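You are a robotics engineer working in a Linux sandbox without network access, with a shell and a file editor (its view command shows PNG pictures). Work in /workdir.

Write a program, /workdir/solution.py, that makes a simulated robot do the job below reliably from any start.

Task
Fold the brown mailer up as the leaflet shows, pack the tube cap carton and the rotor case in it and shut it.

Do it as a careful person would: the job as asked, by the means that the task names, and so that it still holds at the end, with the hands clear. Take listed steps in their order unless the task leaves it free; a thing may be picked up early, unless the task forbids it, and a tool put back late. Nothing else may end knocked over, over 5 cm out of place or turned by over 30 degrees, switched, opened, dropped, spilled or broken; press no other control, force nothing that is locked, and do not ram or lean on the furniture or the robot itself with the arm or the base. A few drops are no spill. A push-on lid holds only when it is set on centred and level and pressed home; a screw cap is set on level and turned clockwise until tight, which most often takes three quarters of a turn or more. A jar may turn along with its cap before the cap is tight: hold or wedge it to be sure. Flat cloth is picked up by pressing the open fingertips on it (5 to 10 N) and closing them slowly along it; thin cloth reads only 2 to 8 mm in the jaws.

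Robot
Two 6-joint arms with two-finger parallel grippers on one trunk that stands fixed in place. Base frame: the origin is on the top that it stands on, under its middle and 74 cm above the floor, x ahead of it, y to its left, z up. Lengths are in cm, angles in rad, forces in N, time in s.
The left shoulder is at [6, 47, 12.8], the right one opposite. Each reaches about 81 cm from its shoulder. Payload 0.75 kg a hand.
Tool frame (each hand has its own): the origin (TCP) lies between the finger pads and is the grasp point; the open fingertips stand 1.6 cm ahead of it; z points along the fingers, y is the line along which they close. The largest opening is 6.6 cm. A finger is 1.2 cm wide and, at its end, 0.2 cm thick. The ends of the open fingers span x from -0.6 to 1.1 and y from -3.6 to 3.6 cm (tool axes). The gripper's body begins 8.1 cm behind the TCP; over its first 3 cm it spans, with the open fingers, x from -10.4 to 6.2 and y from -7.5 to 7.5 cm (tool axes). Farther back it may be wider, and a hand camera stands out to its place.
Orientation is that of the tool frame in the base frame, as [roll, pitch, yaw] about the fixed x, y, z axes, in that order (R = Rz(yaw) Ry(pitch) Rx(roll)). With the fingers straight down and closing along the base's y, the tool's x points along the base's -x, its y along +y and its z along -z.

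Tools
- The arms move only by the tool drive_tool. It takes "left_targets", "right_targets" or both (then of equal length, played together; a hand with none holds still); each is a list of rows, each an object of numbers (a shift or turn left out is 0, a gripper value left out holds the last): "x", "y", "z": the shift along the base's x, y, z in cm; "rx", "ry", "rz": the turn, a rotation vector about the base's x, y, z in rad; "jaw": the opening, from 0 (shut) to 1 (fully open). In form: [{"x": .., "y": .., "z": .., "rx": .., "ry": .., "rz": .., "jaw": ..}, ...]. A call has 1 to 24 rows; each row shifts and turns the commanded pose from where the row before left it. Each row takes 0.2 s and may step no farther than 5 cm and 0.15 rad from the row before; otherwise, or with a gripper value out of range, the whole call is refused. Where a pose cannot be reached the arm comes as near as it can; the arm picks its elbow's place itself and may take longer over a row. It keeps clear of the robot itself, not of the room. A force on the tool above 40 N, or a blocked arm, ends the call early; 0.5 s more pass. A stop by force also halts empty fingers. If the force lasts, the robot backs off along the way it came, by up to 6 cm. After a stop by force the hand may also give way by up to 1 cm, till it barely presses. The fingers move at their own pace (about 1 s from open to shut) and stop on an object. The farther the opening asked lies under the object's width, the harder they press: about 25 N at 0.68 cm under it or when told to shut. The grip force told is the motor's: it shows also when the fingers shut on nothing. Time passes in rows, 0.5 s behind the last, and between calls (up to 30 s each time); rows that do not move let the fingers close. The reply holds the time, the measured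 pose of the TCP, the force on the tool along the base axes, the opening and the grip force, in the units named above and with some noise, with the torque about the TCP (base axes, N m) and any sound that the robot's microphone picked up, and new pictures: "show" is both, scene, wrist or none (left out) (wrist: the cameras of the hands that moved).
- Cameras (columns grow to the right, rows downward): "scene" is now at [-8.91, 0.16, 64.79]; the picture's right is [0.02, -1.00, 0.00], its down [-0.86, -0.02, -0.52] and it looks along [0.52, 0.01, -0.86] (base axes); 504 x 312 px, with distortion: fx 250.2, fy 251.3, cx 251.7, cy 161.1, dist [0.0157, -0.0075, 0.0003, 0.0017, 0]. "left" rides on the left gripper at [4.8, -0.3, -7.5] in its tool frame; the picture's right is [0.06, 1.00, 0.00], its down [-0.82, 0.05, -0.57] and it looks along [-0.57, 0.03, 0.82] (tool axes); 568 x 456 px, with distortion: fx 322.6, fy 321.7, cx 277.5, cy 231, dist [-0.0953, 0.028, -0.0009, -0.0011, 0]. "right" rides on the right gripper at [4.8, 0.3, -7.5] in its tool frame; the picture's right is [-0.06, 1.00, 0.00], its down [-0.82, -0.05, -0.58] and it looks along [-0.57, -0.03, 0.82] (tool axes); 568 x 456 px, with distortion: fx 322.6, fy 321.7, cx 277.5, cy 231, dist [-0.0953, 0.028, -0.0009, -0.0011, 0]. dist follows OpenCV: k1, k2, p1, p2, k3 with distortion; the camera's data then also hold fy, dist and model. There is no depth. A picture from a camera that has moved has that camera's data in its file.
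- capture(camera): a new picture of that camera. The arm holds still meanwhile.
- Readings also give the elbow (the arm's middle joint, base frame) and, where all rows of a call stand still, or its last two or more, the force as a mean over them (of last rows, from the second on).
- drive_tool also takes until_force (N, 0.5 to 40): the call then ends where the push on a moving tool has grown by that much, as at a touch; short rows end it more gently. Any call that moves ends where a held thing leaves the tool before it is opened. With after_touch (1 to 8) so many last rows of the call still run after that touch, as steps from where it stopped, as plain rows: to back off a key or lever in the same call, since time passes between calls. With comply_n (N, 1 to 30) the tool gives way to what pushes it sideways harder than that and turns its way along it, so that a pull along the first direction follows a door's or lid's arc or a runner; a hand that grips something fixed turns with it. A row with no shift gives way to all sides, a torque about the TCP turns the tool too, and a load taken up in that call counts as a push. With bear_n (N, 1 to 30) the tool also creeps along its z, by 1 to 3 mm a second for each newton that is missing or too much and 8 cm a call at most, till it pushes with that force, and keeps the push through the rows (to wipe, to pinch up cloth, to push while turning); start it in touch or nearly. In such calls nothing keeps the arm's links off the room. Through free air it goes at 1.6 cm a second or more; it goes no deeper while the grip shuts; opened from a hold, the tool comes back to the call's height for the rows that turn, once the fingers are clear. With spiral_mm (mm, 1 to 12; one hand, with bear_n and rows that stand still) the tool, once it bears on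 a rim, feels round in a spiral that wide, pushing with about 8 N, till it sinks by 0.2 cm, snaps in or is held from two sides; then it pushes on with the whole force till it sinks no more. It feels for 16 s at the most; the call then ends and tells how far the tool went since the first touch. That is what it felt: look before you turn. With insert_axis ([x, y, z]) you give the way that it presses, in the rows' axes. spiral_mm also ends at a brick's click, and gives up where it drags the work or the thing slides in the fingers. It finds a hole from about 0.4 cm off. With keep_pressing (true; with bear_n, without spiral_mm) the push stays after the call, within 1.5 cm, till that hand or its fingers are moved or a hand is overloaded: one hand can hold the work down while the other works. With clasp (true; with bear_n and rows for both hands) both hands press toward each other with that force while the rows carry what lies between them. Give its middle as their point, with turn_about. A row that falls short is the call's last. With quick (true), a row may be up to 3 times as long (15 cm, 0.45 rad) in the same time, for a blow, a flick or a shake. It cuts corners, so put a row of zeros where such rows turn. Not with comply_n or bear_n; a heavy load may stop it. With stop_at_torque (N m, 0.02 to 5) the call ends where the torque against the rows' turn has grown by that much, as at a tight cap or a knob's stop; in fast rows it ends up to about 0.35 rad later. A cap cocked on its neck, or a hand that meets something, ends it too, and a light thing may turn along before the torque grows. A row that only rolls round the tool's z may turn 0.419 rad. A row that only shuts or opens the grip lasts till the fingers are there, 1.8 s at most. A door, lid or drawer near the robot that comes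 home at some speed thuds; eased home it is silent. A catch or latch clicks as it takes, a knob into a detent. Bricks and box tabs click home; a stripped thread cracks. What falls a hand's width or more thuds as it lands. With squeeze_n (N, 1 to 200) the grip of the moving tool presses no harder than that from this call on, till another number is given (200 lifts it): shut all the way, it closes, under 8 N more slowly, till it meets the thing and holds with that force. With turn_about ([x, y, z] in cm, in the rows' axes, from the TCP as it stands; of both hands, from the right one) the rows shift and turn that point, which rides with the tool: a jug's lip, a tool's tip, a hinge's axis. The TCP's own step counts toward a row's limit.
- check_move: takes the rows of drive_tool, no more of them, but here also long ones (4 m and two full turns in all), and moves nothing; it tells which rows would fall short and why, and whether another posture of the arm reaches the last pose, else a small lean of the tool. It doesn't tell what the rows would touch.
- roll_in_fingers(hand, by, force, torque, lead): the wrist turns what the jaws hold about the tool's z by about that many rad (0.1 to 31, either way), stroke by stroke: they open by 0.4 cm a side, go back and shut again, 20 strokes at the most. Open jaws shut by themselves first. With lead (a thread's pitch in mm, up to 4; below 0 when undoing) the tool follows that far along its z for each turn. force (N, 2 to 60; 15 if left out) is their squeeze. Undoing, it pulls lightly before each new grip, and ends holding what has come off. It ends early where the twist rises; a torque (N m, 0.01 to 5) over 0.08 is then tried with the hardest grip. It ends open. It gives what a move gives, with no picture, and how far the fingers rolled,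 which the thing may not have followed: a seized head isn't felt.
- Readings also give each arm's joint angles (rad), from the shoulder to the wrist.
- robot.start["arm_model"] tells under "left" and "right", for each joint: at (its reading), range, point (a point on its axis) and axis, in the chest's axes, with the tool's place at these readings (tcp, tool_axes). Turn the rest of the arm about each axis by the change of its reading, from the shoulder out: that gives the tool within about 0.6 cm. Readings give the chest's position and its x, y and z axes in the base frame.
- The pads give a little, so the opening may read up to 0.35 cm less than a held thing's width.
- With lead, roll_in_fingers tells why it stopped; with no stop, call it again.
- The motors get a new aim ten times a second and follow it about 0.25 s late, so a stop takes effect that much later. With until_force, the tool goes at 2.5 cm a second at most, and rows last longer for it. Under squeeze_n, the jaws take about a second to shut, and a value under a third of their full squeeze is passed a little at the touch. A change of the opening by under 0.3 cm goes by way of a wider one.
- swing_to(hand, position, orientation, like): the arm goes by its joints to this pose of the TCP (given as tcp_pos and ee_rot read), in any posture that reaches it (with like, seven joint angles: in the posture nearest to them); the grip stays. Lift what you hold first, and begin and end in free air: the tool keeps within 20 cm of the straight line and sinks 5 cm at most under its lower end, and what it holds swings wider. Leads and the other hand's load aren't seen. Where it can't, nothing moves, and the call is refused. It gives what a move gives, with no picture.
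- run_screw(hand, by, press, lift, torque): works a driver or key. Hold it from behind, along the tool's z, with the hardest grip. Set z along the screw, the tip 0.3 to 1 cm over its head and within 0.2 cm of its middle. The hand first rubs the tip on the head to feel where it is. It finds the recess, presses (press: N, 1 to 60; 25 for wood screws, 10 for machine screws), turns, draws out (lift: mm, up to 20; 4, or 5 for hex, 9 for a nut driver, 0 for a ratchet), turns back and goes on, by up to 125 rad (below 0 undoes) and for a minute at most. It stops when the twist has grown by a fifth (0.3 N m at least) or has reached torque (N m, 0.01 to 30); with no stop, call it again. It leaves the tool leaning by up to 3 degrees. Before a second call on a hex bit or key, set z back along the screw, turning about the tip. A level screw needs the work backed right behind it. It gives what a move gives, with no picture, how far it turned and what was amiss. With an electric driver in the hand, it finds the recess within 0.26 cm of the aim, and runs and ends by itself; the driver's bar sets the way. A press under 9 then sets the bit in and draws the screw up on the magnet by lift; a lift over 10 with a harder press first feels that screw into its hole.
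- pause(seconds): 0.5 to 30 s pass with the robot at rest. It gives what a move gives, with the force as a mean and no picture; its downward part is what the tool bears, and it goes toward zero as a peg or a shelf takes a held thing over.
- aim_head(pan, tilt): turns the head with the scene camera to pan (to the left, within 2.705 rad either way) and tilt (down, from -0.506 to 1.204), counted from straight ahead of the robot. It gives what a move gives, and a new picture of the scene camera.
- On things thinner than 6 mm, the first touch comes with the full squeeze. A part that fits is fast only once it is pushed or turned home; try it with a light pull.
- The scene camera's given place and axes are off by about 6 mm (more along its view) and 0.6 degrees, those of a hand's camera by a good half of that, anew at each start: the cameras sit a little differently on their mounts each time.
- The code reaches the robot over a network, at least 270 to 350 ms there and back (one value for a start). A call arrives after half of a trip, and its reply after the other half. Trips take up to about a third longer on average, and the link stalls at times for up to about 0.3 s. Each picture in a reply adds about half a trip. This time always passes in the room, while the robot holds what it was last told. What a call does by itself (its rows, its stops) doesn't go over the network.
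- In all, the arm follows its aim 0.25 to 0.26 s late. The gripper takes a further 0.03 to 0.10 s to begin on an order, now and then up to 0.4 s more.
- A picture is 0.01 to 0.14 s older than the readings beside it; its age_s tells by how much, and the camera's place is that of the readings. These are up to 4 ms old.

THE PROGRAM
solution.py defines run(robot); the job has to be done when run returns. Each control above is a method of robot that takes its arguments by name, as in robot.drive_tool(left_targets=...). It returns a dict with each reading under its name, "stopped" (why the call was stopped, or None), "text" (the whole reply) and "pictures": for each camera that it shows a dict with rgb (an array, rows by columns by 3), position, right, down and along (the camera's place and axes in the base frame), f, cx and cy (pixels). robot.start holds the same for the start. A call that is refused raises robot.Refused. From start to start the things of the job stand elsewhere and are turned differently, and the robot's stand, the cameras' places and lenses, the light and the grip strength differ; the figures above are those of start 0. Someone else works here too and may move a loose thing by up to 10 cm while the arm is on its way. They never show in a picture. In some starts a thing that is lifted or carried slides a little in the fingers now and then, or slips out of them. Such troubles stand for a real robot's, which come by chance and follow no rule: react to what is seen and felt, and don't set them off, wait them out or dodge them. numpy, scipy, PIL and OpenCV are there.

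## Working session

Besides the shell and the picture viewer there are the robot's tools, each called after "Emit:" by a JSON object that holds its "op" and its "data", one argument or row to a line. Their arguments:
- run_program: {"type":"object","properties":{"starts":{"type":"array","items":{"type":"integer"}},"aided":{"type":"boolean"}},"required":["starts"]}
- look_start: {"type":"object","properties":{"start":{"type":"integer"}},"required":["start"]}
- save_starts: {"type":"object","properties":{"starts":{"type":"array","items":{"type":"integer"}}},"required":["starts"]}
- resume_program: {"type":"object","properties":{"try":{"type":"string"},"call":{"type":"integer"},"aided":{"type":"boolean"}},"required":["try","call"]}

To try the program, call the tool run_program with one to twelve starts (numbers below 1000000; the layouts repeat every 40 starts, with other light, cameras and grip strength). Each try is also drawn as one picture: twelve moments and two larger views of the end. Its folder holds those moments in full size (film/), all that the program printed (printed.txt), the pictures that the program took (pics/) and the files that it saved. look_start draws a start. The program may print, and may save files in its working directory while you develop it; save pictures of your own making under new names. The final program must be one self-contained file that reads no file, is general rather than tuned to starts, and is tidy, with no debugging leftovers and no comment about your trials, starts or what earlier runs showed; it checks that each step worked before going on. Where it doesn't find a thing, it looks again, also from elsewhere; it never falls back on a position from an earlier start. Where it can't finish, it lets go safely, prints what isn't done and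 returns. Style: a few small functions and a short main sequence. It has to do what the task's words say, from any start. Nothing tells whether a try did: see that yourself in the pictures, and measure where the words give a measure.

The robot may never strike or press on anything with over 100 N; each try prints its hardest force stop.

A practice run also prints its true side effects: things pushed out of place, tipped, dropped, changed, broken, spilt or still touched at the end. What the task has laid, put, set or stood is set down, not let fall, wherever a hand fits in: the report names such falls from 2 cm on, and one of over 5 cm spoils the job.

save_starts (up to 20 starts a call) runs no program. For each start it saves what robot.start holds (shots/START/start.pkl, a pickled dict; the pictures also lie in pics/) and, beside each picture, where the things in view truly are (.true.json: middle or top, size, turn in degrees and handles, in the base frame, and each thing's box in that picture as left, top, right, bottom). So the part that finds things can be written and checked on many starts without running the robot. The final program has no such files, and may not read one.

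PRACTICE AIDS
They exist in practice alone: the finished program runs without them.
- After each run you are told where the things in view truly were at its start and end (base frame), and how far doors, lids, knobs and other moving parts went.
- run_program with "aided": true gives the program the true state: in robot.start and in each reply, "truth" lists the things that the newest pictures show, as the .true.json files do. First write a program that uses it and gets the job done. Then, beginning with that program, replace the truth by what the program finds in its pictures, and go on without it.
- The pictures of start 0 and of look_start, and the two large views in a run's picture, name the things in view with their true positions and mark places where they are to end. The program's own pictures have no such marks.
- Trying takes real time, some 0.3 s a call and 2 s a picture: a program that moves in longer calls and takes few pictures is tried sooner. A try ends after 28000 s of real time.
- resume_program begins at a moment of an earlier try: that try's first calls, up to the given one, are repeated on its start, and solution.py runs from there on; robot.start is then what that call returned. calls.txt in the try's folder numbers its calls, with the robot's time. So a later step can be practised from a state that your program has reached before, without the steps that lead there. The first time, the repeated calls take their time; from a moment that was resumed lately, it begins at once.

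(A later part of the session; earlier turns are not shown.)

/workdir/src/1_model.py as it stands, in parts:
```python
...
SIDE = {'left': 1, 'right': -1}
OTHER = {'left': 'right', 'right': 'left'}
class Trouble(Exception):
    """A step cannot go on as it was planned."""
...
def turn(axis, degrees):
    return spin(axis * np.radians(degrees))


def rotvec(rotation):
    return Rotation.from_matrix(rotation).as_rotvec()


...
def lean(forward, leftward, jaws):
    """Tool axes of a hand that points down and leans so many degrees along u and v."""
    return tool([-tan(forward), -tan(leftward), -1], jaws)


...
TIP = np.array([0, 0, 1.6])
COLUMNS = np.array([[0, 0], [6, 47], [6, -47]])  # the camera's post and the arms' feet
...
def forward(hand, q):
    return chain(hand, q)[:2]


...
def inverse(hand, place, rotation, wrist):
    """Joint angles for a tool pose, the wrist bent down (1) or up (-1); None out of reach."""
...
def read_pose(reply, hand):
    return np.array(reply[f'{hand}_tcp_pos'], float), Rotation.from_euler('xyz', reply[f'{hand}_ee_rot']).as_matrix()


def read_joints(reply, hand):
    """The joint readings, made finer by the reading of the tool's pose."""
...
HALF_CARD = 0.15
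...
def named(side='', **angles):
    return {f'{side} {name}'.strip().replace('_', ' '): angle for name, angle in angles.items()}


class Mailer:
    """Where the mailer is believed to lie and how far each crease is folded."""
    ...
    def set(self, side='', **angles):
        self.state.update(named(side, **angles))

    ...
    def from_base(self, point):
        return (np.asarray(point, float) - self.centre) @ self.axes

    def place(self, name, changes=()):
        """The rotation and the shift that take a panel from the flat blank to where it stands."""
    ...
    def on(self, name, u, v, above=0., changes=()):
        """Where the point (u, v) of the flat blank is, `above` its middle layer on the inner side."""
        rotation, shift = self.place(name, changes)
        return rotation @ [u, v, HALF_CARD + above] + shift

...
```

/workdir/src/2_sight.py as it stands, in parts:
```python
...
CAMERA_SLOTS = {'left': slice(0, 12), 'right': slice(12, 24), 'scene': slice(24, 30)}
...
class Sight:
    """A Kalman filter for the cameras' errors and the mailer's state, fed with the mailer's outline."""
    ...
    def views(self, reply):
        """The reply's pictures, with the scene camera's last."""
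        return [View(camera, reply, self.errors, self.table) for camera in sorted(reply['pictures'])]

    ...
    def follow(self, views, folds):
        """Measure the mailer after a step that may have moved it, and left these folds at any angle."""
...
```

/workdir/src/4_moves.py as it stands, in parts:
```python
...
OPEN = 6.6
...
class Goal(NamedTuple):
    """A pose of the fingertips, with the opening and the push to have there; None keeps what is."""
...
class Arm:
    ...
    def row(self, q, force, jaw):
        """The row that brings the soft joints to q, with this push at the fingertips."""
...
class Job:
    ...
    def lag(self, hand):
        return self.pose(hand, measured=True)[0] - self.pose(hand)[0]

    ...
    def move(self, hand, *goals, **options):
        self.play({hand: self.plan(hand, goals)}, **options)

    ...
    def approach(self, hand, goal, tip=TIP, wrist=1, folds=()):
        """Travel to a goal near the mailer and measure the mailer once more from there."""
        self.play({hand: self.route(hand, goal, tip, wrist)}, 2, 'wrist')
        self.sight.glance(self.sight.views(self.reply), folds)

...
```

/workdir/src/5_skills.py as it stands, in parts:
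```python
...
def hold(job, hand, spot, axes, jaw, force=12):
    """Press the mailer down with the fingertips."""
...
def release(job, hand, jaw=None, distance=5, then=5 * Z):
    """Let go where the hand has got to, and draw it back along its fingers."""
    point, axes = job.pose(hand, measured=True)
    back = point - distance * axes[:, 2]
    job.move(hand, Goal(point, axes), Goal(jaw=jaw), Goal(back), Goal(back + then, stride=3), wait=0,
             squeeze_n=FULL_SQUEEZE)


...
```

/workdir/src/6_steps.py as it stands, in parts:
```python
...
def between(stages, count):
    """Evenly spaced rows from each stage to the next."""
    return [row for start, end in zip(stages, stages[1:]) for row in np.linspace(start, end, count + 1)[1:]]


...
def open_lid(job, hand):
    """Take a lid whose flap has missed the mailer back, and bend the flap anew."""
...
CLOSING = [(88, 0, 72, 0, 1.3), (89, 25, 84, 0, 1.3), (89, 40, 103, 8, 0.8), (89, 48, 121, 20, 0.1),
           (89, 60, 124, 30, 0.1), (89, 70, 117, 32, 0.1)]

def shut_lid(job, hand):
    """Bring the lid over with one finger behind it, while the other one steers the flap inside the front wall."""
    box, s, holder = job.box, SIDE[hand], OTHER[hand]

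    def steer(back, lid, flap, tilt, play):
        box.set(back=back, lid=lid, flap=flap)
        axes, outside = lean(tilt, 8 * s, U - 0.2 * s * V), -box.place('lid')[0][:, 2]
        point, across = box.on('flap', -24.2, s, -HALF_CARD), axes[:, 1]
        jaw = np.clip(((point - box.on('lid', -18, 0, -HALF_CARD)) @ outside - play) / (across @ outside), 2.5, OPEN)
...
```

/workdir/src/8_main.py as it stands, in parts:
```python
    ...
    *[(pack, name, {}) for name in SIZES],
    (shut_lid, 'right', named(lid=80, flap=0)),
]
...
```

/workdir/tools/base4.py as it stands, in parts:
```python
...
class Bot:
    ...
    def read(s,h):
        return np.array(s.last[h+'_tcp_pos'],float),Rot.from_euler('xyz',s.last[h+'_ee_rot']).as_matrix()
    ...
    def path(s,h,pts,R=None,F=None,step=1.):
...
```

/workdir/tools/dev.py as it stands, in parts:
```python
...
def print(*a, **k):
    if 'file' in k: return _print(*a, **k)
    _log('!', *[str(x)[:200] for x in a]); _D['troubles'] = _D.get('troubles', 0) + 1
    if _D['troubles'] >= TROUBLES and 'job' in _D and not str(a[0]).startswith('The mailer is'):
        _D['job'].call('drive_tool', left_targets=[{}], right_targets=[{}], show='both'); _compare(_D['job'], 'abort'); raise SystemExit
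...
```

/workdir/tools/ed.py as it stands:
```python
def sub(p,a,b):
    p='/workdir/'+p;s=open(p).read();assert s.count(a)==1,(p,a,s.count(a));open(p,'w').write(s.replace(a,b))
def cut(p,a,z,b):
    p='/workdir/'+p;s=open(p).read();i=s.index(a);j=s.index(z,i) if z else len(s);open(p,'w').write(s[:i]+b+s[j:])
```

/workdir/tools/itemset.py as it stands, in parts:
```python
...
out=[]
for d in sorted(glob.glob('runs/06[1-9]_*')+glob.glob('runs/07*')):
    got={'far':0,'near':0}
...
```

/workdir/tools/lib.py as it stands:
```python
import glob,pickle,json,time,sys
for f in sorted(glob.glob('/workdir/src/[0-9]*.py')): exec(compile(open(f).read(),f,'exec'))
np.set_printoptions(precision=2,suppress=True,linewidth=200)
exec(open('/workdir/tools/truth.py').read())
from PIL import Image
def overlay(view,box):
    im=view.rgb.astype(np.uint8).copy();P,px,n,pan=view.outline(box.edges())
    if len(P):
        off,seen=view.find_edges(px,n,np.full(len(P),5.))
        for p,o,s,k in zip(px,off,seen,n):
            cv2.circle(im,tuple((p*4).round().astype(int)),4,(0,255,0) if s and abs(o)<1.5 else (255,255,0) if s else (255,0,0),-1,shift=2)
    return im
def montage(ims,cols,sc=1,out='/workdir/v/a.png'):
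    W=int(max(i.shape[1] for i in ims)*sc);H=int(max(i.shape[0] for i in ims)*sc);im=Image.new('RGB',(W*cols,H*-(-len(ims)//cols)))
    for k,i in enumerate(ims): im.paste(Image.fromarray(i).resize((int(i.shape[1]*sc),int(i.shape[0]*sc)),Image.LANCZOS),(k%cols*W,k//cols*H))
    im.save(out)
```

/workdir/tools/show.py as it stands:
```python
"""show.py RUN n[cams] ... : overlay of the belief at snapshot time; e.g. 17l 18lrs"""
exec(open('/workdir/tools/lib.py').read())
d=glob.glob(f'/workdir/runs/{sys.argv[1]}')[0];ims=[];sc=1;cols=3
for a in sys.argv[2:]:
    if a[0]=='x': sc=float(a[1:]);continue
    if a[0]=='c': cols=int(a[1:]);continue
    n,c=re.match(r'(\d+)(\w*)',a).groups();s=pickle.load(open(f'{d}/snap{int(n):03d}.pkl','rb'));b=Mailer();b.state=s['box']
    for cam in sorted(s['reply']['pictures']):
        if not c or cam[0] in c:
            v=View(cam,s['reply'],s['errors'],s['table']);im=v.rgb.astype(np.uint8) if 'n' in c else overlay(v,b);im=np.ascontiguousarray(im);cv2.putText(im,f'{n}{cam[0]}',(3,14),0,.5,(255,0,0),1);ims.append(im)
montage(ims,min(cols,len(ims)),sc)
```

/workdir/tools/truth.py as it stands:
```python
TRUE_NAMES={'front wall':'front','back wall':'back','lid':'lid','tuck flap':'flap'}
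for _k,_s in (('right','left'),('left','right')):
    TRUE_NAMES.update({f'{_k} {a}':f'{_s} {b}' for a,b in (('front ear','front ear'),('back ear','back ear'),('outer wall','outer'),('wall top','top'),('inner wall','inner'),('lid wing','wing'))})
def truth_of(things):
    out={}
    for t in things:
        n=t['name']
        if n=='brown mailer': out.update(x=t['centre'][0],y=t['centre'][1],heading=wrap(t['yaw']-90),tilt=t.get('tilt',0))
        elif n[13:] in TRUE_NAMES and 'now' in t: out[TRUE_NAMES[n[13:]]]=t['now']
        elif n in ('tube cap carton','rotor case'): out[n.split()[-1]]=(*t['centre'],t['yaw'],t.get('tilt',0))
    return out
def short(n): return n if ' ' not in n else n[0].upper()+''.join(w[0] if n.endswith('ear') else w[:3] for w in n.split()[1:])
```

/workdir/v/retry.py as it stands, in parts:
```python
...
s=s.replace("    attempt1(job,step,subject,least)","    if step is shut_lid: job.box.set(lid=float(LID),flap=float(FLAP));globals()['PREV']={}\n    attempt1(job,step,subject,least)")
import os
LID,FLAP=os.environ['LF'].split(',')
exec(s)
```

View /workdir/v/a.png

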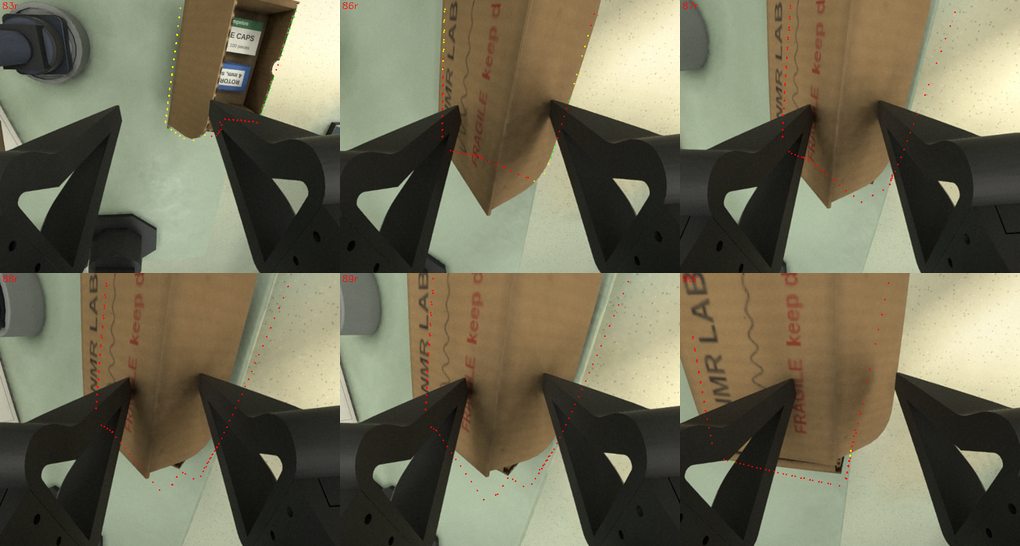

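```bash
cd /workdir; cat > /tmp/h.py <<'EOF'
exec(open('/workdir/tools/lib.py').read())
d=glob.glob(f'/workdir/runs/{sys.argv[1]}')[0];a,b=map(int,sys.argv[2].split('-'));hand='left'
for n in range(a,b+1):
    s=pickle.load(open(f'{d}/snap{n:03d}.pkl','rb'));r=s['reply'];m=Mailer();m.state=s['box']
    q=read_joints(r,hand)+s['errors'][CAMERA_SLOTS[hand]][:6];p,R=forward(hand,q)
    print(n,m.from_base(p+R@TIP).round(2),r['left_contact_force'],list(r['pictures']))
print(np.degrees(s['errors'][:6]).round(1),s['errors'][6:9].round(2),np.degrees(s['errors'][9:12]).round(1),'\n',np.degrees(s['errors'][12:18]).round(1),s['errors'][18:21].round(2),s['errors'][24:27].round(2))
EOF
python3 /tmp/h.py 079_start72 82-93; python3 /tmp/h.py 079_start40 81-92; python3 tools/show.py 079_start72 82l 112l 113s x.9 c3; sed -n 150,300p src/1_model.py
```

```text
82 [ 0.03  8.35 13.26] [1.0, -0.4, 2.1] ['left']
83 [0.16 8.4  6.12] [-0.4, 1.3, 21.5] ['right']
84 [-0.21  8.75  4.74] [1.0, -0.4, 0.1] ['right']
85 [-0.52  9.15  4.  ] [-0.1, 0.4, 2.4] ['right']
86 [-0.54  9.16  3.95] [-0.4, 0.0, 0.9] ['right']
87 [-0.57  9.17  3.9 ] [0.2, 0.1, 1.9] ['right']
88 [-0.58  9.19  3.86] [-0.7, 0.4, 1.2] ['right']
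89 [-0.59  9.2   3.8 ] [0.2, 0.8, 0.9] ['right']
90 [-0.61  9.21  3.78] [-0.4, 0.7, 0.7] ['right']
91 [-0.61  9.21  3.77] [-0.3, 0.7, 0.5] ['right']
92 [ 1.31 22.13 19.18] [1.2, 0.0, -2.7] ['scene', 'right', 'left']
93 [ 0.01  8.17 13.36] [1.7, -1.1, 2.9] ['left']
[-0.4 -0.5  0.3  2.1  2.6  2.1] [ 0.31  0.05 -0.04] [-0.1 -0.  -0.2] 
 [-0.2 -0.1  0.4  1.8  1.9 -4.6] [ 0.02 -0.01 -0.71] [-0.17  0.44 -0.61]
81 [ 0.12  8.15 13.14] [1.1, -0.6, 1.6] ['left']
82 [-0.05  8.12  6.29] [-2.4, 2.0, 24.0] ['right']
83 [0.18 7.93 6.29] [-3.0, 1.7, 25.4] ['right']
84 [0.19 7.93 6.29] [-2.4, 1.5, 24.3] ['right']
85 [0.19 7.93 6.29] [-2.5, 1.5, 25.3] ['right']
86 [0.18 7.9  6.34] [-2.3, 0.2, 3.2] ['right']
87 [0.2  7.88 6.28] [-4.4, 3.8, 21.4] ['right', 'left']
88 [0.21 7.87 6.28] [-4.1, 5.8, 23.8] ['right', 'left']
89 [0.21 7.86 6.28] [-4.1, 5.5, 22.2] ['right', 'left']
90 [0.22 7.85 6.28] [-4.2, 4.7, 23.3] ['right']
91 [0.23 7.85 6.28] [-5.2, 5.3, 23.1] ['right']
92 [ 1.79 21.86 18.9 ] [0.6, -0.6, 1.6] ['scene', 'right', 'left']
[ 2.7  0.4 -0.4 -5.7 -1.9 -0.4] [0.05 0.07 0.65] [-0.2 -0.2 -0.1] 
 [-1.5 -0.1 -0.2  2.3  2.4  4.4] [-0.04 -0.08 -0.12] [-0.51 -0.41  2.1 ]

def lead(hand, q, way):
    """How far the soft joints must be aimed beyond q for their sag and their friction."""
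    _, rotation, points, axes = chain(hand, q)

    def moment(point):
        return -np.cross(axes, point - points)[:, 2] / 100

    wrist = points[3]
    load = (6.63 * moment(points[2]) * [1, 1, 0, 0, 0, 0] + 12 * moment(wrist) * [1, 1, 1, 0, 0, 0]
            + moment(wrist + 91 * rotation[:, 2] - 7.85 * rotation[:, 0]) - moment(wrist))
    return (way * abs(load) * [0, 1.45, 0, 0, 0, 0] - load * [0, 2.66, 2.44, 7.56, 2.52, 0]) / 1000 + way * STICTION


def read_pose(reply, hand):
    return np.array(reply[f'{hand}_tcp_pos'], float), Rotation.from_euler('xyz', reply[f'{hand}_ee_rot']).as_matrix()


def read_joints(reply, hand):
    """The joint readings, made finer by the reading of the tool's pose."""
    q = np.delete(np.array(reply[f'{hand}_joint angles'], float), 2)
    place, rotation = read_pose(reply, hand)
    near, turned = forward(hand, q)
    scale = np.repeat([1, 20], 3)
    slope = jacobian(hand, q, np.zeros(3)) * scale[:, None]
    miss = np.r_[place - near, rotvec(rotation @ turned.T)] * scale
    return q + np.linalg.solve(slope.T @ slope + np.eye(6), slope.T @ miss)


# ---------------------------------------------------------------- the mailer

HALF_CARD = 0.15


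def blank():
    """Each panel of the flat blank: its parent, its crease and its outline."""
    def mirrored(*half):
        return np.vstack([half, np.array(half)[::-1] * [1, -1]])

    def crease(outward, distance):
        return Hinge(outward * distance + HALF_CARD * Z, outward)

    panels = {'base': (None, None, mirrored((5.16, 8.33), (-5.16, 8.33))),
              'front': ('base', crease(U, 5.16), mirrored((5.16, 8), (11, 8), (11, 1.05))),
              'back': ('base', crease(-U, 5.16), mirrored((-5.16, 8), (-11.02, 8))),
              'lid': ('back', crease(-U, 11.02), mirrored((-11.02, 7.35), (-20.98, 7.35))),
              'flap': ('lid', crease(-U, 20.98), mirrored((-20.98, 6.8), (-24.6, 6.78), (-25.8, 6.2), (-26.3, 5)))}
    ear = np.array([(5.35, 8), (10.8, 8), (10.65, 10.2), (9.2, 12.7), (5.7, 12.7), (5.35, 12.35)])
    wing = [(-11.3, 7.2), (-11.9, 9), (-12.9, 10.3), (-14.2, 11.3), (-15.7, 12.1), (-18.6, 12.1), (-20.4, 7.2)]
    inner = [(4.85, 14.92), (4.55, 20.5), (0.9, 20.5), (0.9, 20.7), (-0.9, 20.7), (-0.9, 20.5), (-4.55, 20.5),
             (-4.85, 14.92)]
    for side, s in SIDE.items():
        for name, parent, distance, outline in (
                ('front ear', 'front', 8, ear),
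                ('back ear', 'back', 8, ear * [-1, 1]),
                ('wing', 'lid', 7.2, wing),
                ('outer', 'base', 8.33, [(5.25, 8.33), (5.25, 14.23), (-5.25, 14.23), (-5.25, 8.33)]),
                ('top', f'{side} outer', 14.23, [(4.85, 14.23), (4.85, 14.92), (-4.85, 14.92), (-4.85, 14.23)]),
                ('inner', f'{side} top', 14.92, inner)):
            panels[f'{side} {name}'] = parent, crease(s * V, distance), np.array(outline) * [1, s]
    return panels


def edge_points(outline):
    """Points along an outline, with the edge's direction at each (zero at the corners)."""
    points, directions = [], []
    for start, end in zip(outline, np.roll(outline, -1, 0)):
        length = norm(end - start)
        for step in np.r_[0, np.arange(0.4, length - 0.3, 0.7)]:
            points.append([*(start + (end - start) * step / length), HALF_CARD])
            directions.append([*((end - start) / length * (step > 0)), 0])
    return np.array(points), np.array(directions)


PANELS = blank()
FOLDS = list(PANELS)[1:]
EDGES = {name: edge_points(outline) for name, (_, _, outline) in PANELS.items()}


def lineage(name):
    """The folds that move a panel."""
    return [] if name == 'base' else lineage(PANELS[name][0]) + [name]


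def named(side='', **angles):
    return {f'{side} {name}'.strip().replace('_', ' '): angle for name, angle in angles.items()}


class Mailer:
    """Where the mailer is believed to lie and how far each crease is folded."""

    def __init__(self):
        self.state = dict.fromkeys(['x', 'y', 'heading'] + FOLDS, 0.)

    def __getitem__(self, name):
        return self.state[name]

    def set(self, side='', **angles):
        self.state.update(named(side, **angles))

    def latched(self, side):
        """A side wall stays upright by itself only once its tab is in the slot."""
        return self[f'{side} outer'] > 80

    @property
    def centre(self):
        return np.array([self['x'], self['y'], 0])

    @property
    def axes(self):
        return turn(Z, self['heading'])

    def to_base(self, point):
        return self.centre + np.asarray(point, float) @ self.axes.T

    def from_base(self, point):
        return (np.asarray(point, float) - self.centre) @ self.axes

    def place(self, name, changes=()):
        """The rotation and the shift that take a panel from the flat blank to where it stands."""
        angles = {**self.state, **dict(changes)}
        rotation, shift = np.eye(3), np.zeros(3)
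        for fold in lineage(name):
            hinge = PANELS[fold][1]
            bend = turn(hinge.axis, angles[fold])
            rotation, shift = rotation @ bend, shift + rotation @ (hinge.point - bend @ hinge.point)
        return rotation, shift

    def on(self, name, u, v, above=0., changes=()):
        """Where the point (u, v) of the flat blank is, `above` its middle layer on the inner side."""
        rotation, shift = self.place(name, changes)
        return rotation @ [u, v, HALF_CARD + above] + shift

    def edges(self):
        """For each panel in the base frame: its edge points, their directions and its normal."""
        found, centre, axes = [], self.centre, self.axes
        for name, (points, directions) in EDGES.items():
            rotation, shift = self.place(name)
            rotation = axes @ rotation
            found.append((points @ rotation.T + axes @ shift + centre, directions @ rotation.T, rotation[:, 2]))
        return found

    def twists(self):
        """The motion (turn, shift of the origin) that one unit of each entry of the state causes."""
        lines = [(Z, self.centre)]
        for name in FOLDS:
            rotation, shift = self.place(name)
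            hinge = PANELS[name][1]
            lines.append((self.axes @ rotation @ hinge.axis, self.to_base(rotation @ hinge.point + shift)))
        turns = np.radians([np.r_[axis, np.cross(point, axis)] for axis, point in lines])
        return np.vstack([np.r_[0, 0, 0, U], np.r_[0, 0, 0, V], turns])
```

View /workdir/v/a.png

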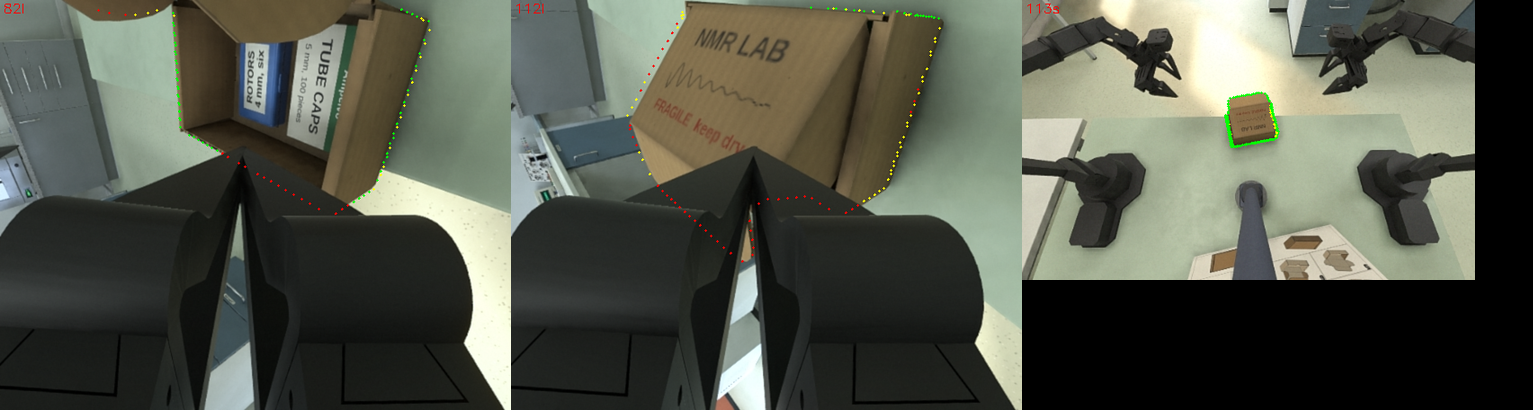

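```bash
cd /workdir; cat > /tmp/l.py <<'EOF'
import re,glob,numpy as np
R=[]
for f in sorted(glob.glob('runs/0[6-9]*/log.txt')):
    L=[l for l in open(f) if re.match(r'\d+ \d+s ',l)]
    for i,l in enumerate(L):
        if 'hold<shut_lid' in l and 'approach<hold' in L[i-1]:
            j=i
            while 'hold<shut_lid' in L[j+1]: j+=1
            g=lambda l:[float(x) for x in re.search(r'lag\[(.*?)\]',l)[1].split()]
            later=[g(x) for x in L[j+1:j+16] if re.search(r'shut_lid<\w+ l\[',x)]
            R.append((g(L[i-1])[1],g(L[j])[1],g(L[j])[2]))
            print(f[5:-8],R[-1],later[-1:] )
R=np.array(R);R=R[R[:,2]>-.5];print(R.mean(0),R.std(0),np.corrcoef(R[:,0],R[:,1])[0,1],np.std(R[:,1]-R[:,0]))
EOF
python3 /tmp/l.py | tail -60
```

```text
066_start37 (0.0, -0.0, 0.1) []
066_start37 (-0.0, 0.0, 0.0) []
066_start37 (-0.1, 0.1, 0.0) []
068_start19 (0.0, 0.0, 0.0) []
068_start37 (0.1, 0.1, 0.1) []
069_start1 (-0.1, 0.1, 0.1) []
069_start15 (0.2, 0.0, 0.2) []
069_start5 (0.1, 0.1, 0.1) []
069_start7 (-0.0, -0.2, 0.0) []
069_start9 (-0.0, -0.1, 0.1) []
078_start62 (0.1, 0.4, -0.2) []
078_start62 (0.1, 0.2, -0.2) []
078_start62 (0.1, 0.4, -0.2) []
078_start62 (0.1, -0.0, -0.0) []
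078_start62 (0.0, 0.0, -0.0) []
078_start62 (0.1, 0.1, -0.0) []
078_start65 (-0.1, -0.0, 0.0) []
078_start66 (0.1, 0.1, 0.1) []
078_start66 (0.2, 0.2, -0.0) []
078_start66 (0.1, 0.0, 0.1) []
078_start66 (-0.1, -0.0, 0.1) []
078_start66 (0.0, -0.0, 0.1) []
078_start66 (-0.0, -0.0, 0.1) []
078_start68 (0.0, 0.1, -0.2) []
078_start68 (0.0, 0.1, -0.2) []
078_start68 (0.1, 0.1, -0.2) []
078_start68 (0.0, 0.1, -0.2) []
078_start68 (-0.0, 0.1, -0.2) []
078_start68 (0.1, 0.1, -0.2) []
078_start73 (0.0, 0.2, -0.2) []
078_start73 (0.0, 0.3, -0.2) []
078_start73 (0.1, 0.2, -0.2) []
078_start73 (0.1, 0.1, -0.1) []
078_start73 (0.0, 0.3, -0.2) []
078_start73 (0.0, 0.1, -0.1) []
079_start40 (-0.0, -0.0, 0.1) [[-0.0, -0.1, 0.1]]
079_start44 (-0.1, 0.0, -0.0) [[0.1, 0.1, -0.1]]
079_start55 (0.0, 0.0, 0.1) [[0.1, 0.0, 0.1]]
079_start72 (0.2, 0.2, -0.1) []
079_start72 (0.0, 0.2, -0.1) []
079_start72 (0.2, 1.3, -2.2) []
079_start72 (0.2, 1.3, -2.1) []
079_start72 (0.1, 1.2, -2.0) []
079_start75 (0.1, 0.1, 0.1) [[-0.1, 0.0, 0.0]]
079_start76 (-0.0, 0.1, 0.0) []
079_start76 (-0.1, -0.1, 0.0) []
079_start77 (-0.1, -0.0, -0.0) [[0.0, -0.1, -0.0]]
079_start78 (0.0, -0.0, 0.1) []
[ 0.02888889  0.08444444 -0.03111111] [0.08061492 0.11917411 0.12440476] 0.37060636957647775 0.11653431646335018
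```

```bash
cd /workdir; cat > /tmp/l.py <<'EOF'
exec(open('/workdir/tools/lib.py').read())
for d in sorted(glob.glob('runs/0[67]*')):
    L=open(d+'/log.txt').read() if os.path.exists(d+'/log.txt') else ''
    if '== 17' not in L: continue
    f=sorted(glob.glob(d+'/snap*.pkl'))[-1];s=pickle.load(open(f,'rb'));T=truth_of(s['reply']['truth'])
    if T.get('lid',0)<70 or 'survey' not in s['tag']: continue
    out=f"{d[5:]} {f[-7:-4]} true lid {T['lid']:.1f} front {T.get('front',0):.1f} flap {T.get('flap',0):.0f} back {T.get('back',0):.0f} |"
    for folds in (['lid','flap'],['lid'],['lid','front']):
        b=Mailer();b.state=dict(s['box']);g=Sight(b);g.errors=s['errors'];g.table=s['table'];g.covariance=np.zeros((30+len(b.state),)*2)
        g.follow(g.views(s['reply']),folds)
        out+=f" lid {b['lid']:.1f} flap {b['flap']:.0f} front {b['front']:.0f} back {b['back']:.0f} |"
    print(out)
EOF
python3 - <<'EOF'
import os
s=open('/tmp/l.py').read().replace("for d in sorted","import os\nfor d in sorted",1);exec(s)
EOF
grep -n "^TIP\|^def lean" -A4 src/1_model.py
```

```text
068_start19 144 true lid 97.4 front 90.9 flap 82 back 85 | lid 90.2 flap 89 front 91 back 85 | lid 90.3 flap 90 front 91 back 85 | lid 90.2 flap 90 front 91 back 85 |
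068_start37 178 true lid 90.9 front 90.5 flap 89 back 90 | lid 97.2 flap 90 front 91 back 89 | lid 97.2 flap 90 front 91 back 89 | lid 97.4 flap 90 front 91 back 89 |
069_start1 130 true lid 90.3 front 89.1 flap 89 back 91 | lid 85.9 flap 90 front 89 back 91 | lid 85.9 flap 90 front 89 back 91 | lid 85.3 flap 89 front 89 back 91 |
069_start15 148 true lid 92.2 front 90.0 flap 87 back 90 | lid 86.2 flap 91 front 90 back 90 | lid 86.2 flap 90 front 90 back 90 | lid 86.2 flap 90 front 90 back 90 |
069_start5 135 true lid 95.7 front 90.3 flap 83 back 87 | lid 89.1 flap 89 front 91 back 86 | lid 89.1 flap 90 front 91 back 86 | lid 89.1 flap 90 front 91 back 86 |
069_start7 145 true lid 91.3 front 89.0 flap 88 back 91 | lid 85.3 flap 86 front 90 back 91 | lid 85.3 flap 88 front 90 back 91 | lid 85.3 flap 88 front 90 back 91 |
078_start65 099 true lid 97.0 front 89.1 flap 82 back 86 | lid 89.2 flap 88 front 89 back 86 | lid 89.2 flap 90 front 89 back 86 | lid 88.7 flap 85 front 89 back 86 |
079_start40 092 true lid 90.4 front 89.1 flap 89 back 91 | lid 85.6 flap 88 front 90 back 91 | lid 85.5 flap 88 front 90 back 91 | lid 85.5 flap 88 front 90 back 91 |
079_start44 112 true lid 80.4 front 83.2 flap 96 back 91 | lid 80.3 flap 83 front 84 back 91 | lid 80.4 flap 90 front 84 back 91 | lid 80.2 flap 90 front 83 back 91 |
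079_start55 109 true lid 91.0 front 89.1 flap 88 back 91 | lid 86.0 flap 90 front 89 back 91 | lid 86.0 flap 90 front 89 back 91 | lid 85.7 flap 86 front 89 back 91 |
079_start75 087 true lid 91.3 front 89.1 flap 88 back 91 | lid 85.7 flap 86 front 90 back 91 | lid 85.7 flap 88 front 90 back 91 | lid 85.7 flap 88 front 90 back 91 |
079_start76 108 true lid 94.6 front 89.2 flap 85 back 88 | lid 87.7 flap 89 front 89 back 88 | lid 87.6 flap 90 front 89 back 88 | lid 87.6 flap 90 front 89 back 88 |
079_start77 086 true lid 90.3 front 89.0 flap 89 back 91 | lid 85.2 flap 86 front 90 back 91 | lid 85.2 flap 89 front 90 back 91 | lid 85.1 flap 89 front 89 back 91 |
079_start78 097 true lid 91.3 front 84.9 flap 88 back 91 | lid 85.0 flap 89 front 85 back 91 | lid 85.1 flap 90 front 85 back 91 | lid 85.1 flap 90 front 85 back 91 |
70:def lean(forward, leftward, jaws):
71-    """Tool axes of a hand that points down and leans so many degrees along u and v."""
72-    return tool([-tan(forward), -tan(leftward), -1], jaws)
73-
74-
--
101:TIP = np.array([0, 0, 1.6])
102-COLUMNS = np.array([[0, 0], [6, 47], [6, -47]])  # the camera's post and the arms' feet
103-STIFFNESS = np.array([215, 265, 227, 30, 37, 30]) * 100.       # N cm per rad
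104-STICTION = np.array([1.67, 3.45, 7.8, 2.49, 3.11, 2.71]) / 1000  # rad
105-
```

```bash
cd /workdir; cat > /tmp/e.py <<'EOF'
exec(open('/workdir/tools/ed.py').read())
cut('src/6_steps.py','def shut_lid(job, hand):',None,'''def lid_axes(hand, tilt):
    return lean(tilt, 8 * SIDE[hand], U - 0.2 * SIDE[hand] * V)


def tuck_flap(job, hand):
    """Bring the lid over with one finger behind it, while the other one steers the flap inside the front wall."""
    box = job.box

    def steer(back, lid, flap, tilt, play):
        box.set(back=back, lid=lid, flap=flap)
        axes, outside = lid_axes(hand, tilt), -box.place('lid')[0][:, 2]
        point, across = box.on('flap', -24.2, SIDE[hand], -HALF_CARD), axes[:, 1]
        jaw = np.clip(((point - box.on('lid', -18, 0, -HALF_CARD)) @ outside - play) / (across @ outside), 2.5, OPEN)
        return Goal(point - jaw / 2 * across, axes, jaw, np.clip(lid / 50, 0, 1) * (-2 * U - 4.5 * Z))

    if box['lid'] > 10:
        open_lid(job, hand)
    first = steer(box['back'], box['lid'], box['flap'], -5, 1.3)
    job.approach(hand, Goal(first.point - 6 * first.axes[:, 2], first.axes, first.jaw), folds=['lid', 'flap'])
    stages = [(box['back'], box['lid'], box['flap'], -5, 1.3), *[row for row in CLOSING if row[1] > box['lid'] + 8]]
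    job.move(hand, *[steer(*row) for row in [stages[0], *between(stages, 7)]])
    if job.lag(hand)[2] > 1:
        raise Trouble('the flap did not go in')


def shut_lid(job, hand):
    """Press the lid home with one fingertip, and the front wall against the flap with the other one."""
    box, s, holder = job.box, SIDE[hand], OTHER[hand]

    def press(lid, tilt, jaw, force):
        axes = lid_axes(hand, tilt)
        return Goal(box.on('lid', -17.8, s, -HALF_CARD, {'lid': lid}) + jaw / 2 * axes[:, 1], axes, jaw, -force * Z)

    hold(job, holder, [0, -7.9 * s, 6.2], lean(0, -48 * s, V), 0, force=15)
    if box['lid'] < 70:
        tuck_flap(job, hand)
        start = 70, 32, job.arms[hand].jaw, 4
    else:
        start = 60, 8, 5.6, 0
        job.approach(hand, press(*start)._replace(point=press(*start).point + 4 * Z))
    stages = [start, (73, 8, 5.6, 4), (92, 8, 5.6, 4), (92, 10, 5.2, 10), (92, 20, 3.6, 10)]
    job.move(hand, *[press(*row) for row in between(stages, 5)], wait=2)
    box.set(lid=90, flap=90)
    release(job, hand)
    release(job, holder)
''')
sub('src/8_main.py',"named(lid=80, flap=0)","named(lid=83, front=86, flap=0)")
EOF
python3 /tmp/e.py; awk '/^== 16/{f=1} f' runs/079_start74/log.txt | cut -c1-240 | head -50; cat tools/x_sabotage.py; cat src/3_items.py | tail -32
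```

```text
== 16 pack case from call 295 t=959 clock 08:55:49
296 962s look_from<find_items l[3.1 20.7 19. ] lag[0. -0.1 -0.1] F5 w6.60 r[1.8 -21.3 19. ] lag[-0.1 0. -0.5] F1 w6.60 
   item case left 0.00 [ -5.1  31.9   0.  -49.7] err -17.84,64.06,-86 z0.9 tilt 0
   item case right 0.00 [ -7.1 -31.1   0.  -49.7] err -19.84,1.06,-86 z0.9 tilt 0
   item case scene 0.88 [ 12.8 -32.2   0.   36.7] err 0.14,-0.02,1 z0.9 tilt 0
297 966s pick<pack r[-14.7 -32. 9.7] lag[0.1 -0. -0. ] F3 w6.60 
   item case right 1.00 [ 12.9 -32.4   0.   35.5] err 0.22,-0.22,-0 z0.9 tilt 0
298 968s pick<pack r[-14.6 -32.2 0.6] lag[-0. 0. 0.] F2 w6.60 
299 972s grip<pick r[-14.6 -32.2 0.6] lag[-0.1 -0.1 -0.1] F1 w0.00 
! pack (case): the right hand missed its grip.
300 974s release<let_go l[3.1 22.2 26.4] lag[0. -0. -0.1] F4 w6.60 
301 976s release<let_go r[-14.1 -31.8 8.4] lag[0.1 0.1 -0.1] F4 w2.01 
302 980s look_from<survey l[3.1 20.7 19. ] lag[0.1 -0.1 -0.2] F1 w6.60 r[1.8 -21.3 19. ] lag[-0. 0.1 0. ] F4 w6.57 
   #76 follow 0.92 at 26.6,0.2,2 agree 0.92 clear 70 err 0.56,-0.49,-0.2 Linn=86(+4)
303 982s look_from<find_items l[3.1 20.7 19. ] lag[0.1 -0.1 -0.2] F1 w6.60 r[1.8 -21.3 19. ] lag[0. 0.1 0. ] F3 w6.57 
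   item case left 0.00 [ -7.1  31.9   0.  -49.7] err -15.24,70.66,-87 z0.9 tilt 0
   item case right 0.00 [ 12.5   5.8   0.  103.2] err 4.38,44.58,66 z0.9 tilt 0
   item case scene 0.68 [  8.4 -38.9   0.   29.3] err 0.30,-0.10,-8 z0.9 tilt 0
304 985s pull_clear<pick r[-19.2 -38. 9.8] lag[0. 0.1 0. ] F3 w1.55 
305 986s pull_clear<pick r[-17. -31.3 1.8] lag[-2.1 -6.9 7.4] F2 w1.55 right hand out of reach, approached as far as the arm can: row 1 (row 1: the arm would meet the robot's body; short by 1.2 cm and 0.0 rad)
306 988s pull_clear<pick l[3.1 20.7 19. ] lag[-0. 0. -0.4] F4 w6.60 r[-17. -31.3 1.8] lag[-2.1 -6.9 7.4] F2 w1.55 right hand out of reach, approached as far as the arm can: row 1 (row 1: the arm would meet the robot's body; short by 1.3 cm 
307 989s pull_clear<pick l[3.1 20.7 19. ] lag[-0.1 -0. 0.5] F4 w6.60 r[-17. -31.3 1.8] lag[-2.1 -6.9 7.4] F1 w1.55 right hand out of reach, approached as far as the arm can: row 1 (row 1: the arm would meet the robot's body; short by 1.3 cm
308 990s pull_clear<pick l[3.1 20.7 19. ] lag[0. 0.1 0.4] F1 w6.60 r[-17. -31.3 1.8] lag[-2.2 -6.9 7.3] F2 w1.55 right hand out of reach, approached as far as the arm can: row 1 (row 1: the arm would meet the robot's body; short by 1.4 cm a
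! pack (case): row 1 (row 1: the arm would meet the robot's body; short by 1.4 cm and 0.017 rad).
309 992s release<let_go l[3.1 22.3 27. ] lag[-0. 0.1 -0.6] F4 w6.60 
310 994s release<let_go r[-18.9 -37.4 17. ] lag[-0.2 0.1 -0.1] F2 w3.53 
311 996s swing<route 
312 998s swing<route 
313 1000s look_from<survey l[3.1 20.7 19. ] lag[0.2 -0.1 -0.1] F2 w6.60 r[1.8 -21.3 19. ] lag[0.2 -0. 0.1] F2 w6.60 
   #78 follow 0.92 at 26.6,0.2,2 agree 0.92 clear 71 err 0.56,-0.49,-0.2 Linn=86(+4)
314 1003s look_from<find_items l[3.1 20.7 19. ] lag[0.2 -0.1 -0.1] F1 w6.60 r[1.8 -21.3 19. ] lag[0.2 -0. 0.1] F1 w6.60 
   item case left 0.00 [ -7.1  31.9   0.  -49.7] err -15.24,70.66,-87 z0.9 tilt 0
   item case right 0.00 [ -1.1 -30.1   0.  -49.7] err -9.24,8.66,-87 z0.9 tilt 0
   item case scene 0.73 [  8.5 -38.9   0.   29.3] err 0.38,-0.10,-8 z0.9 tilt 0
315 1006s pull_clear<pick r[-19.1 -38. 9.8] lag[-0.1 0.1 0.2] F3 w1.49 
316 1007s pull_clear<pick r[-16.8 -31.3 1.8] lag[-2.3 -6.7 7.4] F2 w1.49 right hand out of reach, approached as far as the arm can: row 1 (row 1: the arm would meet the robot's body; short by 1.2 cm and 0.0 rad)
317 1008s pull_clear<pick l[3.1 20.7 19. ] lag[0. 0. -0.3] F6 w6.60 r[-16.8 -31.3 1.8] lag[-2.3 -6.7 7.3] F2 w1.49 right hand out of reach, approached as far as the arm can: row 1 (row 1: the arm would meet the robot's body; short by 1.4 cm
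318 1009s pull_clear<pick l[3.1 20.7 19. ] lag[-0.3 0.2 0. ] F3 w6.60 r[-16.8 -31.3 1.8] lag[-2.4 -6.7 7.3] F1 w1.49 right hand out of reach, approached as far as the arm can: row 1 (row 1: the arm would meet the robot's body; short by 1.3 
319 1010s pull_clear<pick l[3.1 20.7 19. ] lag[-0.1 -0. 0.4] F3 w6.60 r[-16.8 -31.3 1.8] lag[-2.4 -6.7 7.3] F2 w1.49 right hand out of reach, approached as far as the arm can: row 1 (row 1: the arm would meet the robot's body; short by 1.3 
! pack (case): row 1 (row 1: the arm would meet the robot's body; short by 1.3 cm and 0.0 rad).
320 1013s release<let_go l[3. 22.2 27. ] lag[0.1 -0.2 0.1] F5 w6.60 
321 1015s release<let_go r[-18.9 -37.3 16.9] lag[0. 0. -0.] F2 w3.46 
322 1016s swing<route 
323 1018s swing<route 
324 1021s look_from<survey l[3.1 20.7 19. ] lag[-0.1 -0.1 0.1] F4 w6.60 r[1.8 -21.3 19. ] lag[0.2 -0. -0.2] F2 w6.57 
   #80 follow 0.92 at 26.5,0.2,2 agree 0.92 clear 73 err 0.55,-0.49,-0.2 Linn=86(+4)
325 1024s approach<pinch r[5. -6.8 9.7] lag[-0.1 0. -0.1] F5 w2.97 
   #81 glance 0.92 at 26.7,0.3,2 agree 0.91 clear 31 err 0.65,-0.43,-0.3 lid=-29(+2)
326 1026s pinch<pinch_front r[5.1 -2.8 4. ] lag[0.1 0. 0.1] F5 w2.97 
327 1028s grip<pinch r[5.1 -2.8 4. ] lag[0.1 0.1 0.1] F4 w0.26 

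_shut0 = shut_lid
def _shut(job, hand):
    first = not _D.get('shut'); _D['shut'] = True; keep = list(CLOSING)
    if first and int(abs(job.robot.start['left_tcp_pos'][0]) * 100) % 4 == 0:
        _log('   SABOTAGE'); CLOSING[:] = [(*r[:4], -r[4]) for r in keep]
    try: _shut0(job, hand)
    finally: CLOSING[:] = keep
_shut.__name__ = 'shut_lid'
STEPS[-1] = (_shut, *STEPS[-1][1:])
def item_scores(view, name, layers, poses, gap):
    """For each pose (x, y, z of the foot, heading): how clearly its four edges show, and the colour along one."""
    half, height = SIZES[name][:2] / 2, SIZES[name][2]
    outward = np.array([1, 1j, -1, -1j])[:, None]
    rim = outward * (np.tile(half, 2)[:, None] + 1j * np.tile(half[::-1], 2)[:, None] * np.linspace(-0.8, 0.8, 7))
    x, y, foot, heading = poses.T[:, :, None, None]
    turned = np.exp(1j * np.radians(heading))
    rim, outward = x + 1j * y + rim * turned, outward * turned
    top = np.broadcast_to(foot + height, rim.shape)
    outline = np.where(((complex(*view.origin[:2]) - rim) / outward).real < 0, top, foot)
    lines = (rim - gap * outward, outline), (rim + gap * outward, outline), (rim - outward / 2, top)
    inside, outside, border = (sample(layers, view.project(np.stack([xy.real, xy.imag, z], -1))) for xy, z in lines)
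    edges = np.clip(abs(inside - outside)[..., 0] / 0.05 - 0.3, 0, 1) * inside[..., 1]
    return edges.mean(axis=(1, 2)) * np.clip(2.5 * border[:, 1::2, :, 2].mean(2).max(1), 0.1, 1)


def spot_item(view, name, near=None):
    """The item's score and pose in a picture, anywhere on the table or close to the pose `near`."""
    layers = item_layers(view, name)
    if near is None:
        poses = grid(np.arange(-6., 40), np.arange(-54., 55), [0], [0])
        poses = poses[(norm(poses[:, None, :2] - COLUMNS, axis=2).min(1) > 11)
                      & (norm(poses[:, :2] - view.origin[:2], axis=1) < 1.5 * view.origin[2])]
        ring = np.array([turn(Z, angle) @ (1.8 * (U + Z)) for angle in range(0, 360, 45)])
        hits = sample(layers, view.project(poses[:, :3] + ring[:, None]))[..., 2].sum(0)
        trials = [poses[np.argsort(hits)[-500:]] + [0, 0, 0, heading] for heading in range(0, 180, 15)]
        near = np.vstack(trials)[np.argmax([item_scores(view, name, layers, part, 0.7) for part in trials])]
    steps = np.arange(-3, 4)
    for stride in (0.7, 0.4, 0.2, 0.08):
        poses = near + grid(steps, steps, [0], 12 * steps) * stride
        near = poses[item_scores(view, name, layers, poses, 0.05 + stride).argmax()]
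    return item_scores(view, name, layers, near[None], 0.5)[0], near
```

```bash
cd /workdir; sed -n 60,150p src/1_model.py; cat tools/build.py
```

```text
    return np.degrees(np.arctan2(vectors[..., 1], vectors[..., 0]))


def tool(fingers, jaws):
    """Tool axes with z along `fingers` and y as near to `jaws` as that allows."""
    z = unit(fingers)
    x = unit(np.cross(jaws, z))
    return np.column_stack([x, np.cross(z, x), z])


def lean(forward, leftward, jaws):
    """Tool axes of a hand that points down and leans so many degrees along u and v."""
    return tool([-tan(forward), -tan(leftward), -1], jaws)


class Hinge:
    """A crease through `point`, whose panel lies along `outward` while it is flat."""

    def __init__(self, point, outward):
        self.point, self.outward = np.array(point, float), outward
        self.axis = np.cross(outward, Z)

    def along(self, angle):
        return self.outward * cos(angle) + Z * sin(angle)

    def normal(self, angle):
        return self.along(angle + 90)

    def at(self, angle, radius, above=0.):
        return self.point + radius * self.along(angle) + above * self.normal(angle)

    def hand(self, angle, flip=1, slant=0):
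        """Tool axes with the fingers in the panel's plane, pointing at the crease."""
        return tool(-self.along(angle) - tan(slant) * self.axis, flip * self.normal(angle))


# ---------------------------------------------------------------- the arms

LIMITS = np.array([[-3.05, 3.05], [-1.81, 1.22], [0.035, 3.1], [-3.05, 3.05], [-1.83, 2.19], [-3.05, 3.05]])
FLANGE = np.array([[0., 0, 1], [0, 1, 0], [-1, 0, 0]])
WRIST_TO_TCP = 19.97
TIP = np.array([0, 0, 1.6])
COLUMNS = np.array([[0, 0], [6, 47], [6, -47]])  # the camera's post and the arms' feet
STIFFNESS = np.array([215, 265, 227, 30, 37, 30]) * 100.       # N cm per rad
STICTION = np.array([1.67, 3.45, 7.8, 2.49, 3.11, 2.71]) / 1000  # rad


def shoulder(hand):
    return np.array([6, 47 * SIDE[hand], 12.8])


def chain(hand, q):
    """The tool's place and axes, and a point on each joint's axis and that axis."""
    k, root = -SIDE[hand], shoulder(hand)
    column = spin(Z * k * q[0])
    upper = column @ spin(V * q[1])
    fore = upper @ spin(V * (q[2] - np.pi / 2))
    rolled = fore @ spin(U * k * q[3])
    bent = rolled @ spin(V * q[4])
    elbow = root + upper @ [6, 0, 30]
    wrist = elbow + 30 * fore[:, 0]
    points = np.array([root, root, elbow, wrist, wrist, wrist])
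    axes = np.array([k * Z, column[:, 1], column[:, 1], k * fore[:, 0], rolled[:, 1], k * bent[:, 0]])
    return wrist + WRIST_TO_TCP * bent[:, 0], bent @ spin(U * k * q[5]) @ FLANGE, points, axes


def forward(hand, q):
    return chain(hand, q)[:2]


def jacobian(hand, q, tip):
    place, rotation, points, axes = chain(hand, q)
    return np.vstack([np.cross(axes, place + rotation @ tip - points).T, axes.T])


def inverse(hand, place, rotation, wrist):
    """Joint angles for a tool pose, the wrist bent down (1) or up (-1); None out of reach."""
    k, upper = -SIDE[hand], np.hypot(6, 30)
    x, y, z = place - WRIST_TO_TCP * rotation[:, 2] - shoulder(hand)
    reach = norm([x, y, z])
    if not 7 < reach < upper + 29.7:
        return None
    rise, swivel = np.arctan2(z, np.hypot(x, y)), np.arctan2(y, x)
    q2 = np.pi / 2 - rise - np.arccos((upper ** 2 + reach ** 2 - 900) / (2 * upper * reach)) - np.arctan2(6, 30)
    pitch = np.arccos((900 + reach ** 2 - upper ** 2) / (60 * reach)) - rise
    m = (spin(Z * swivel) @ spin(V * pitch)).T @ rotation @ FLANGE.T
    q = np.array([k * swivel, q2, np.pi / 2 + pitch - q2, k * np.arctan2(wrist * m[1, 0], -wrist * m[2, 0]),
                  wrist * np.arccos(np.clip(m[0, 0], -1, 1)), k * np.arctan2(wrist * m[0, 1], wrist * m[0, 2])])
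    return q if np.all((LIMITS[:, 0] <= q) & (q <= LIMITS[:, 1])) else None


"""build.py final | dev [last=K] [spy=1,2] [from=RUN:STEP]"""
import sys,glob,pickle,base64
src=''.join(open(f).read() for f in sorted(glob.glob('/workdir/src/[0-9]*.py')))
if sys.argv[1]=='dev':
    o=dict(a.split('=') for a in sys.argv[2:]);first=0;state=None
    if 'weak' in o: src=src.replace('FULL_SQUEEZE = 200','FULL_SQUEEZE = '+o['weak'])
    if 'from' in o:
        run,k=o['from'].split(':');first=int(k);d=glob.glob(f'/workdir/runs/{run}*')[0];f=open(d+'/state.pkl','rb')
        while True:
            kk,calls,S=pickle.load(f)
            if kk==first: break
        state=base64.b64encode(pickle.dumps(S)).decode();print('resume',d.split('/')[-1],'call',calls)
    src+='\n\n'+open('/workdir/tools/truth.py').read()+f"FINE={o.get('fine',0)}\nTROUBLES,FIRST,LAST,SPY,STATE={o.get('troubles',2)},{first},{o.get('last',99)},[{o.get('spy','')}],{state!r}\n"+open('/workdir/tools/dev.py').read()
    if 'extra' in o: src+=open(o['extra']).read()
open('/workdir/solution.py','w').write(src);print(len(src.split('\n')),'lines')
```

```bash
cd /workdir; cat src/1_model.py > solution.py; cat >> solution.py <<'EOF'

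def run(robot):
    hand='right';p0,R0=read_pose(robot.start,hand);shown=False
    for col,bearings in ((COLUMNS[2],(20,75,120)),(COLUMNS[0],(-60,-100))):
      for b in bearings:
        out=[]
        for ln in (15,30,45,55,65):
            away=turn(Z,b)@U;axes=turn(Z,b)@lean(ln,0,V)
            ds=np.arange(15,4.4,-0.5);rows=[];p,R=p0,R0
            for d in [22,*ds]:
                t=np.r_[col,1.8]+d*away-axes@TIP
                rows.append(dict(zip(('x','y','z','rx','ry','rz','jaw'),np.r_[t-p,rotvec(axes@R.T),0.2].tolist())));p,R=t,axes
            r=robot.check_move(right_targets=rows)
            if not shown: print(r['text'][:900]);shown=True
            m=re.search(r'row (\d+)',r['text'])
            ik=[d for d in ds if inverse(hand,np.r_[col,1.8]+d*away-axes@TIP,axes,1) is not None]
            out.append(f"{ln}:{[22,*ds][int(m[1])-1] if m else 'ok'}(ik {min(ik) if ik else None})")
        print(col,b,*out)
EOF
```

```text
(no output)
```

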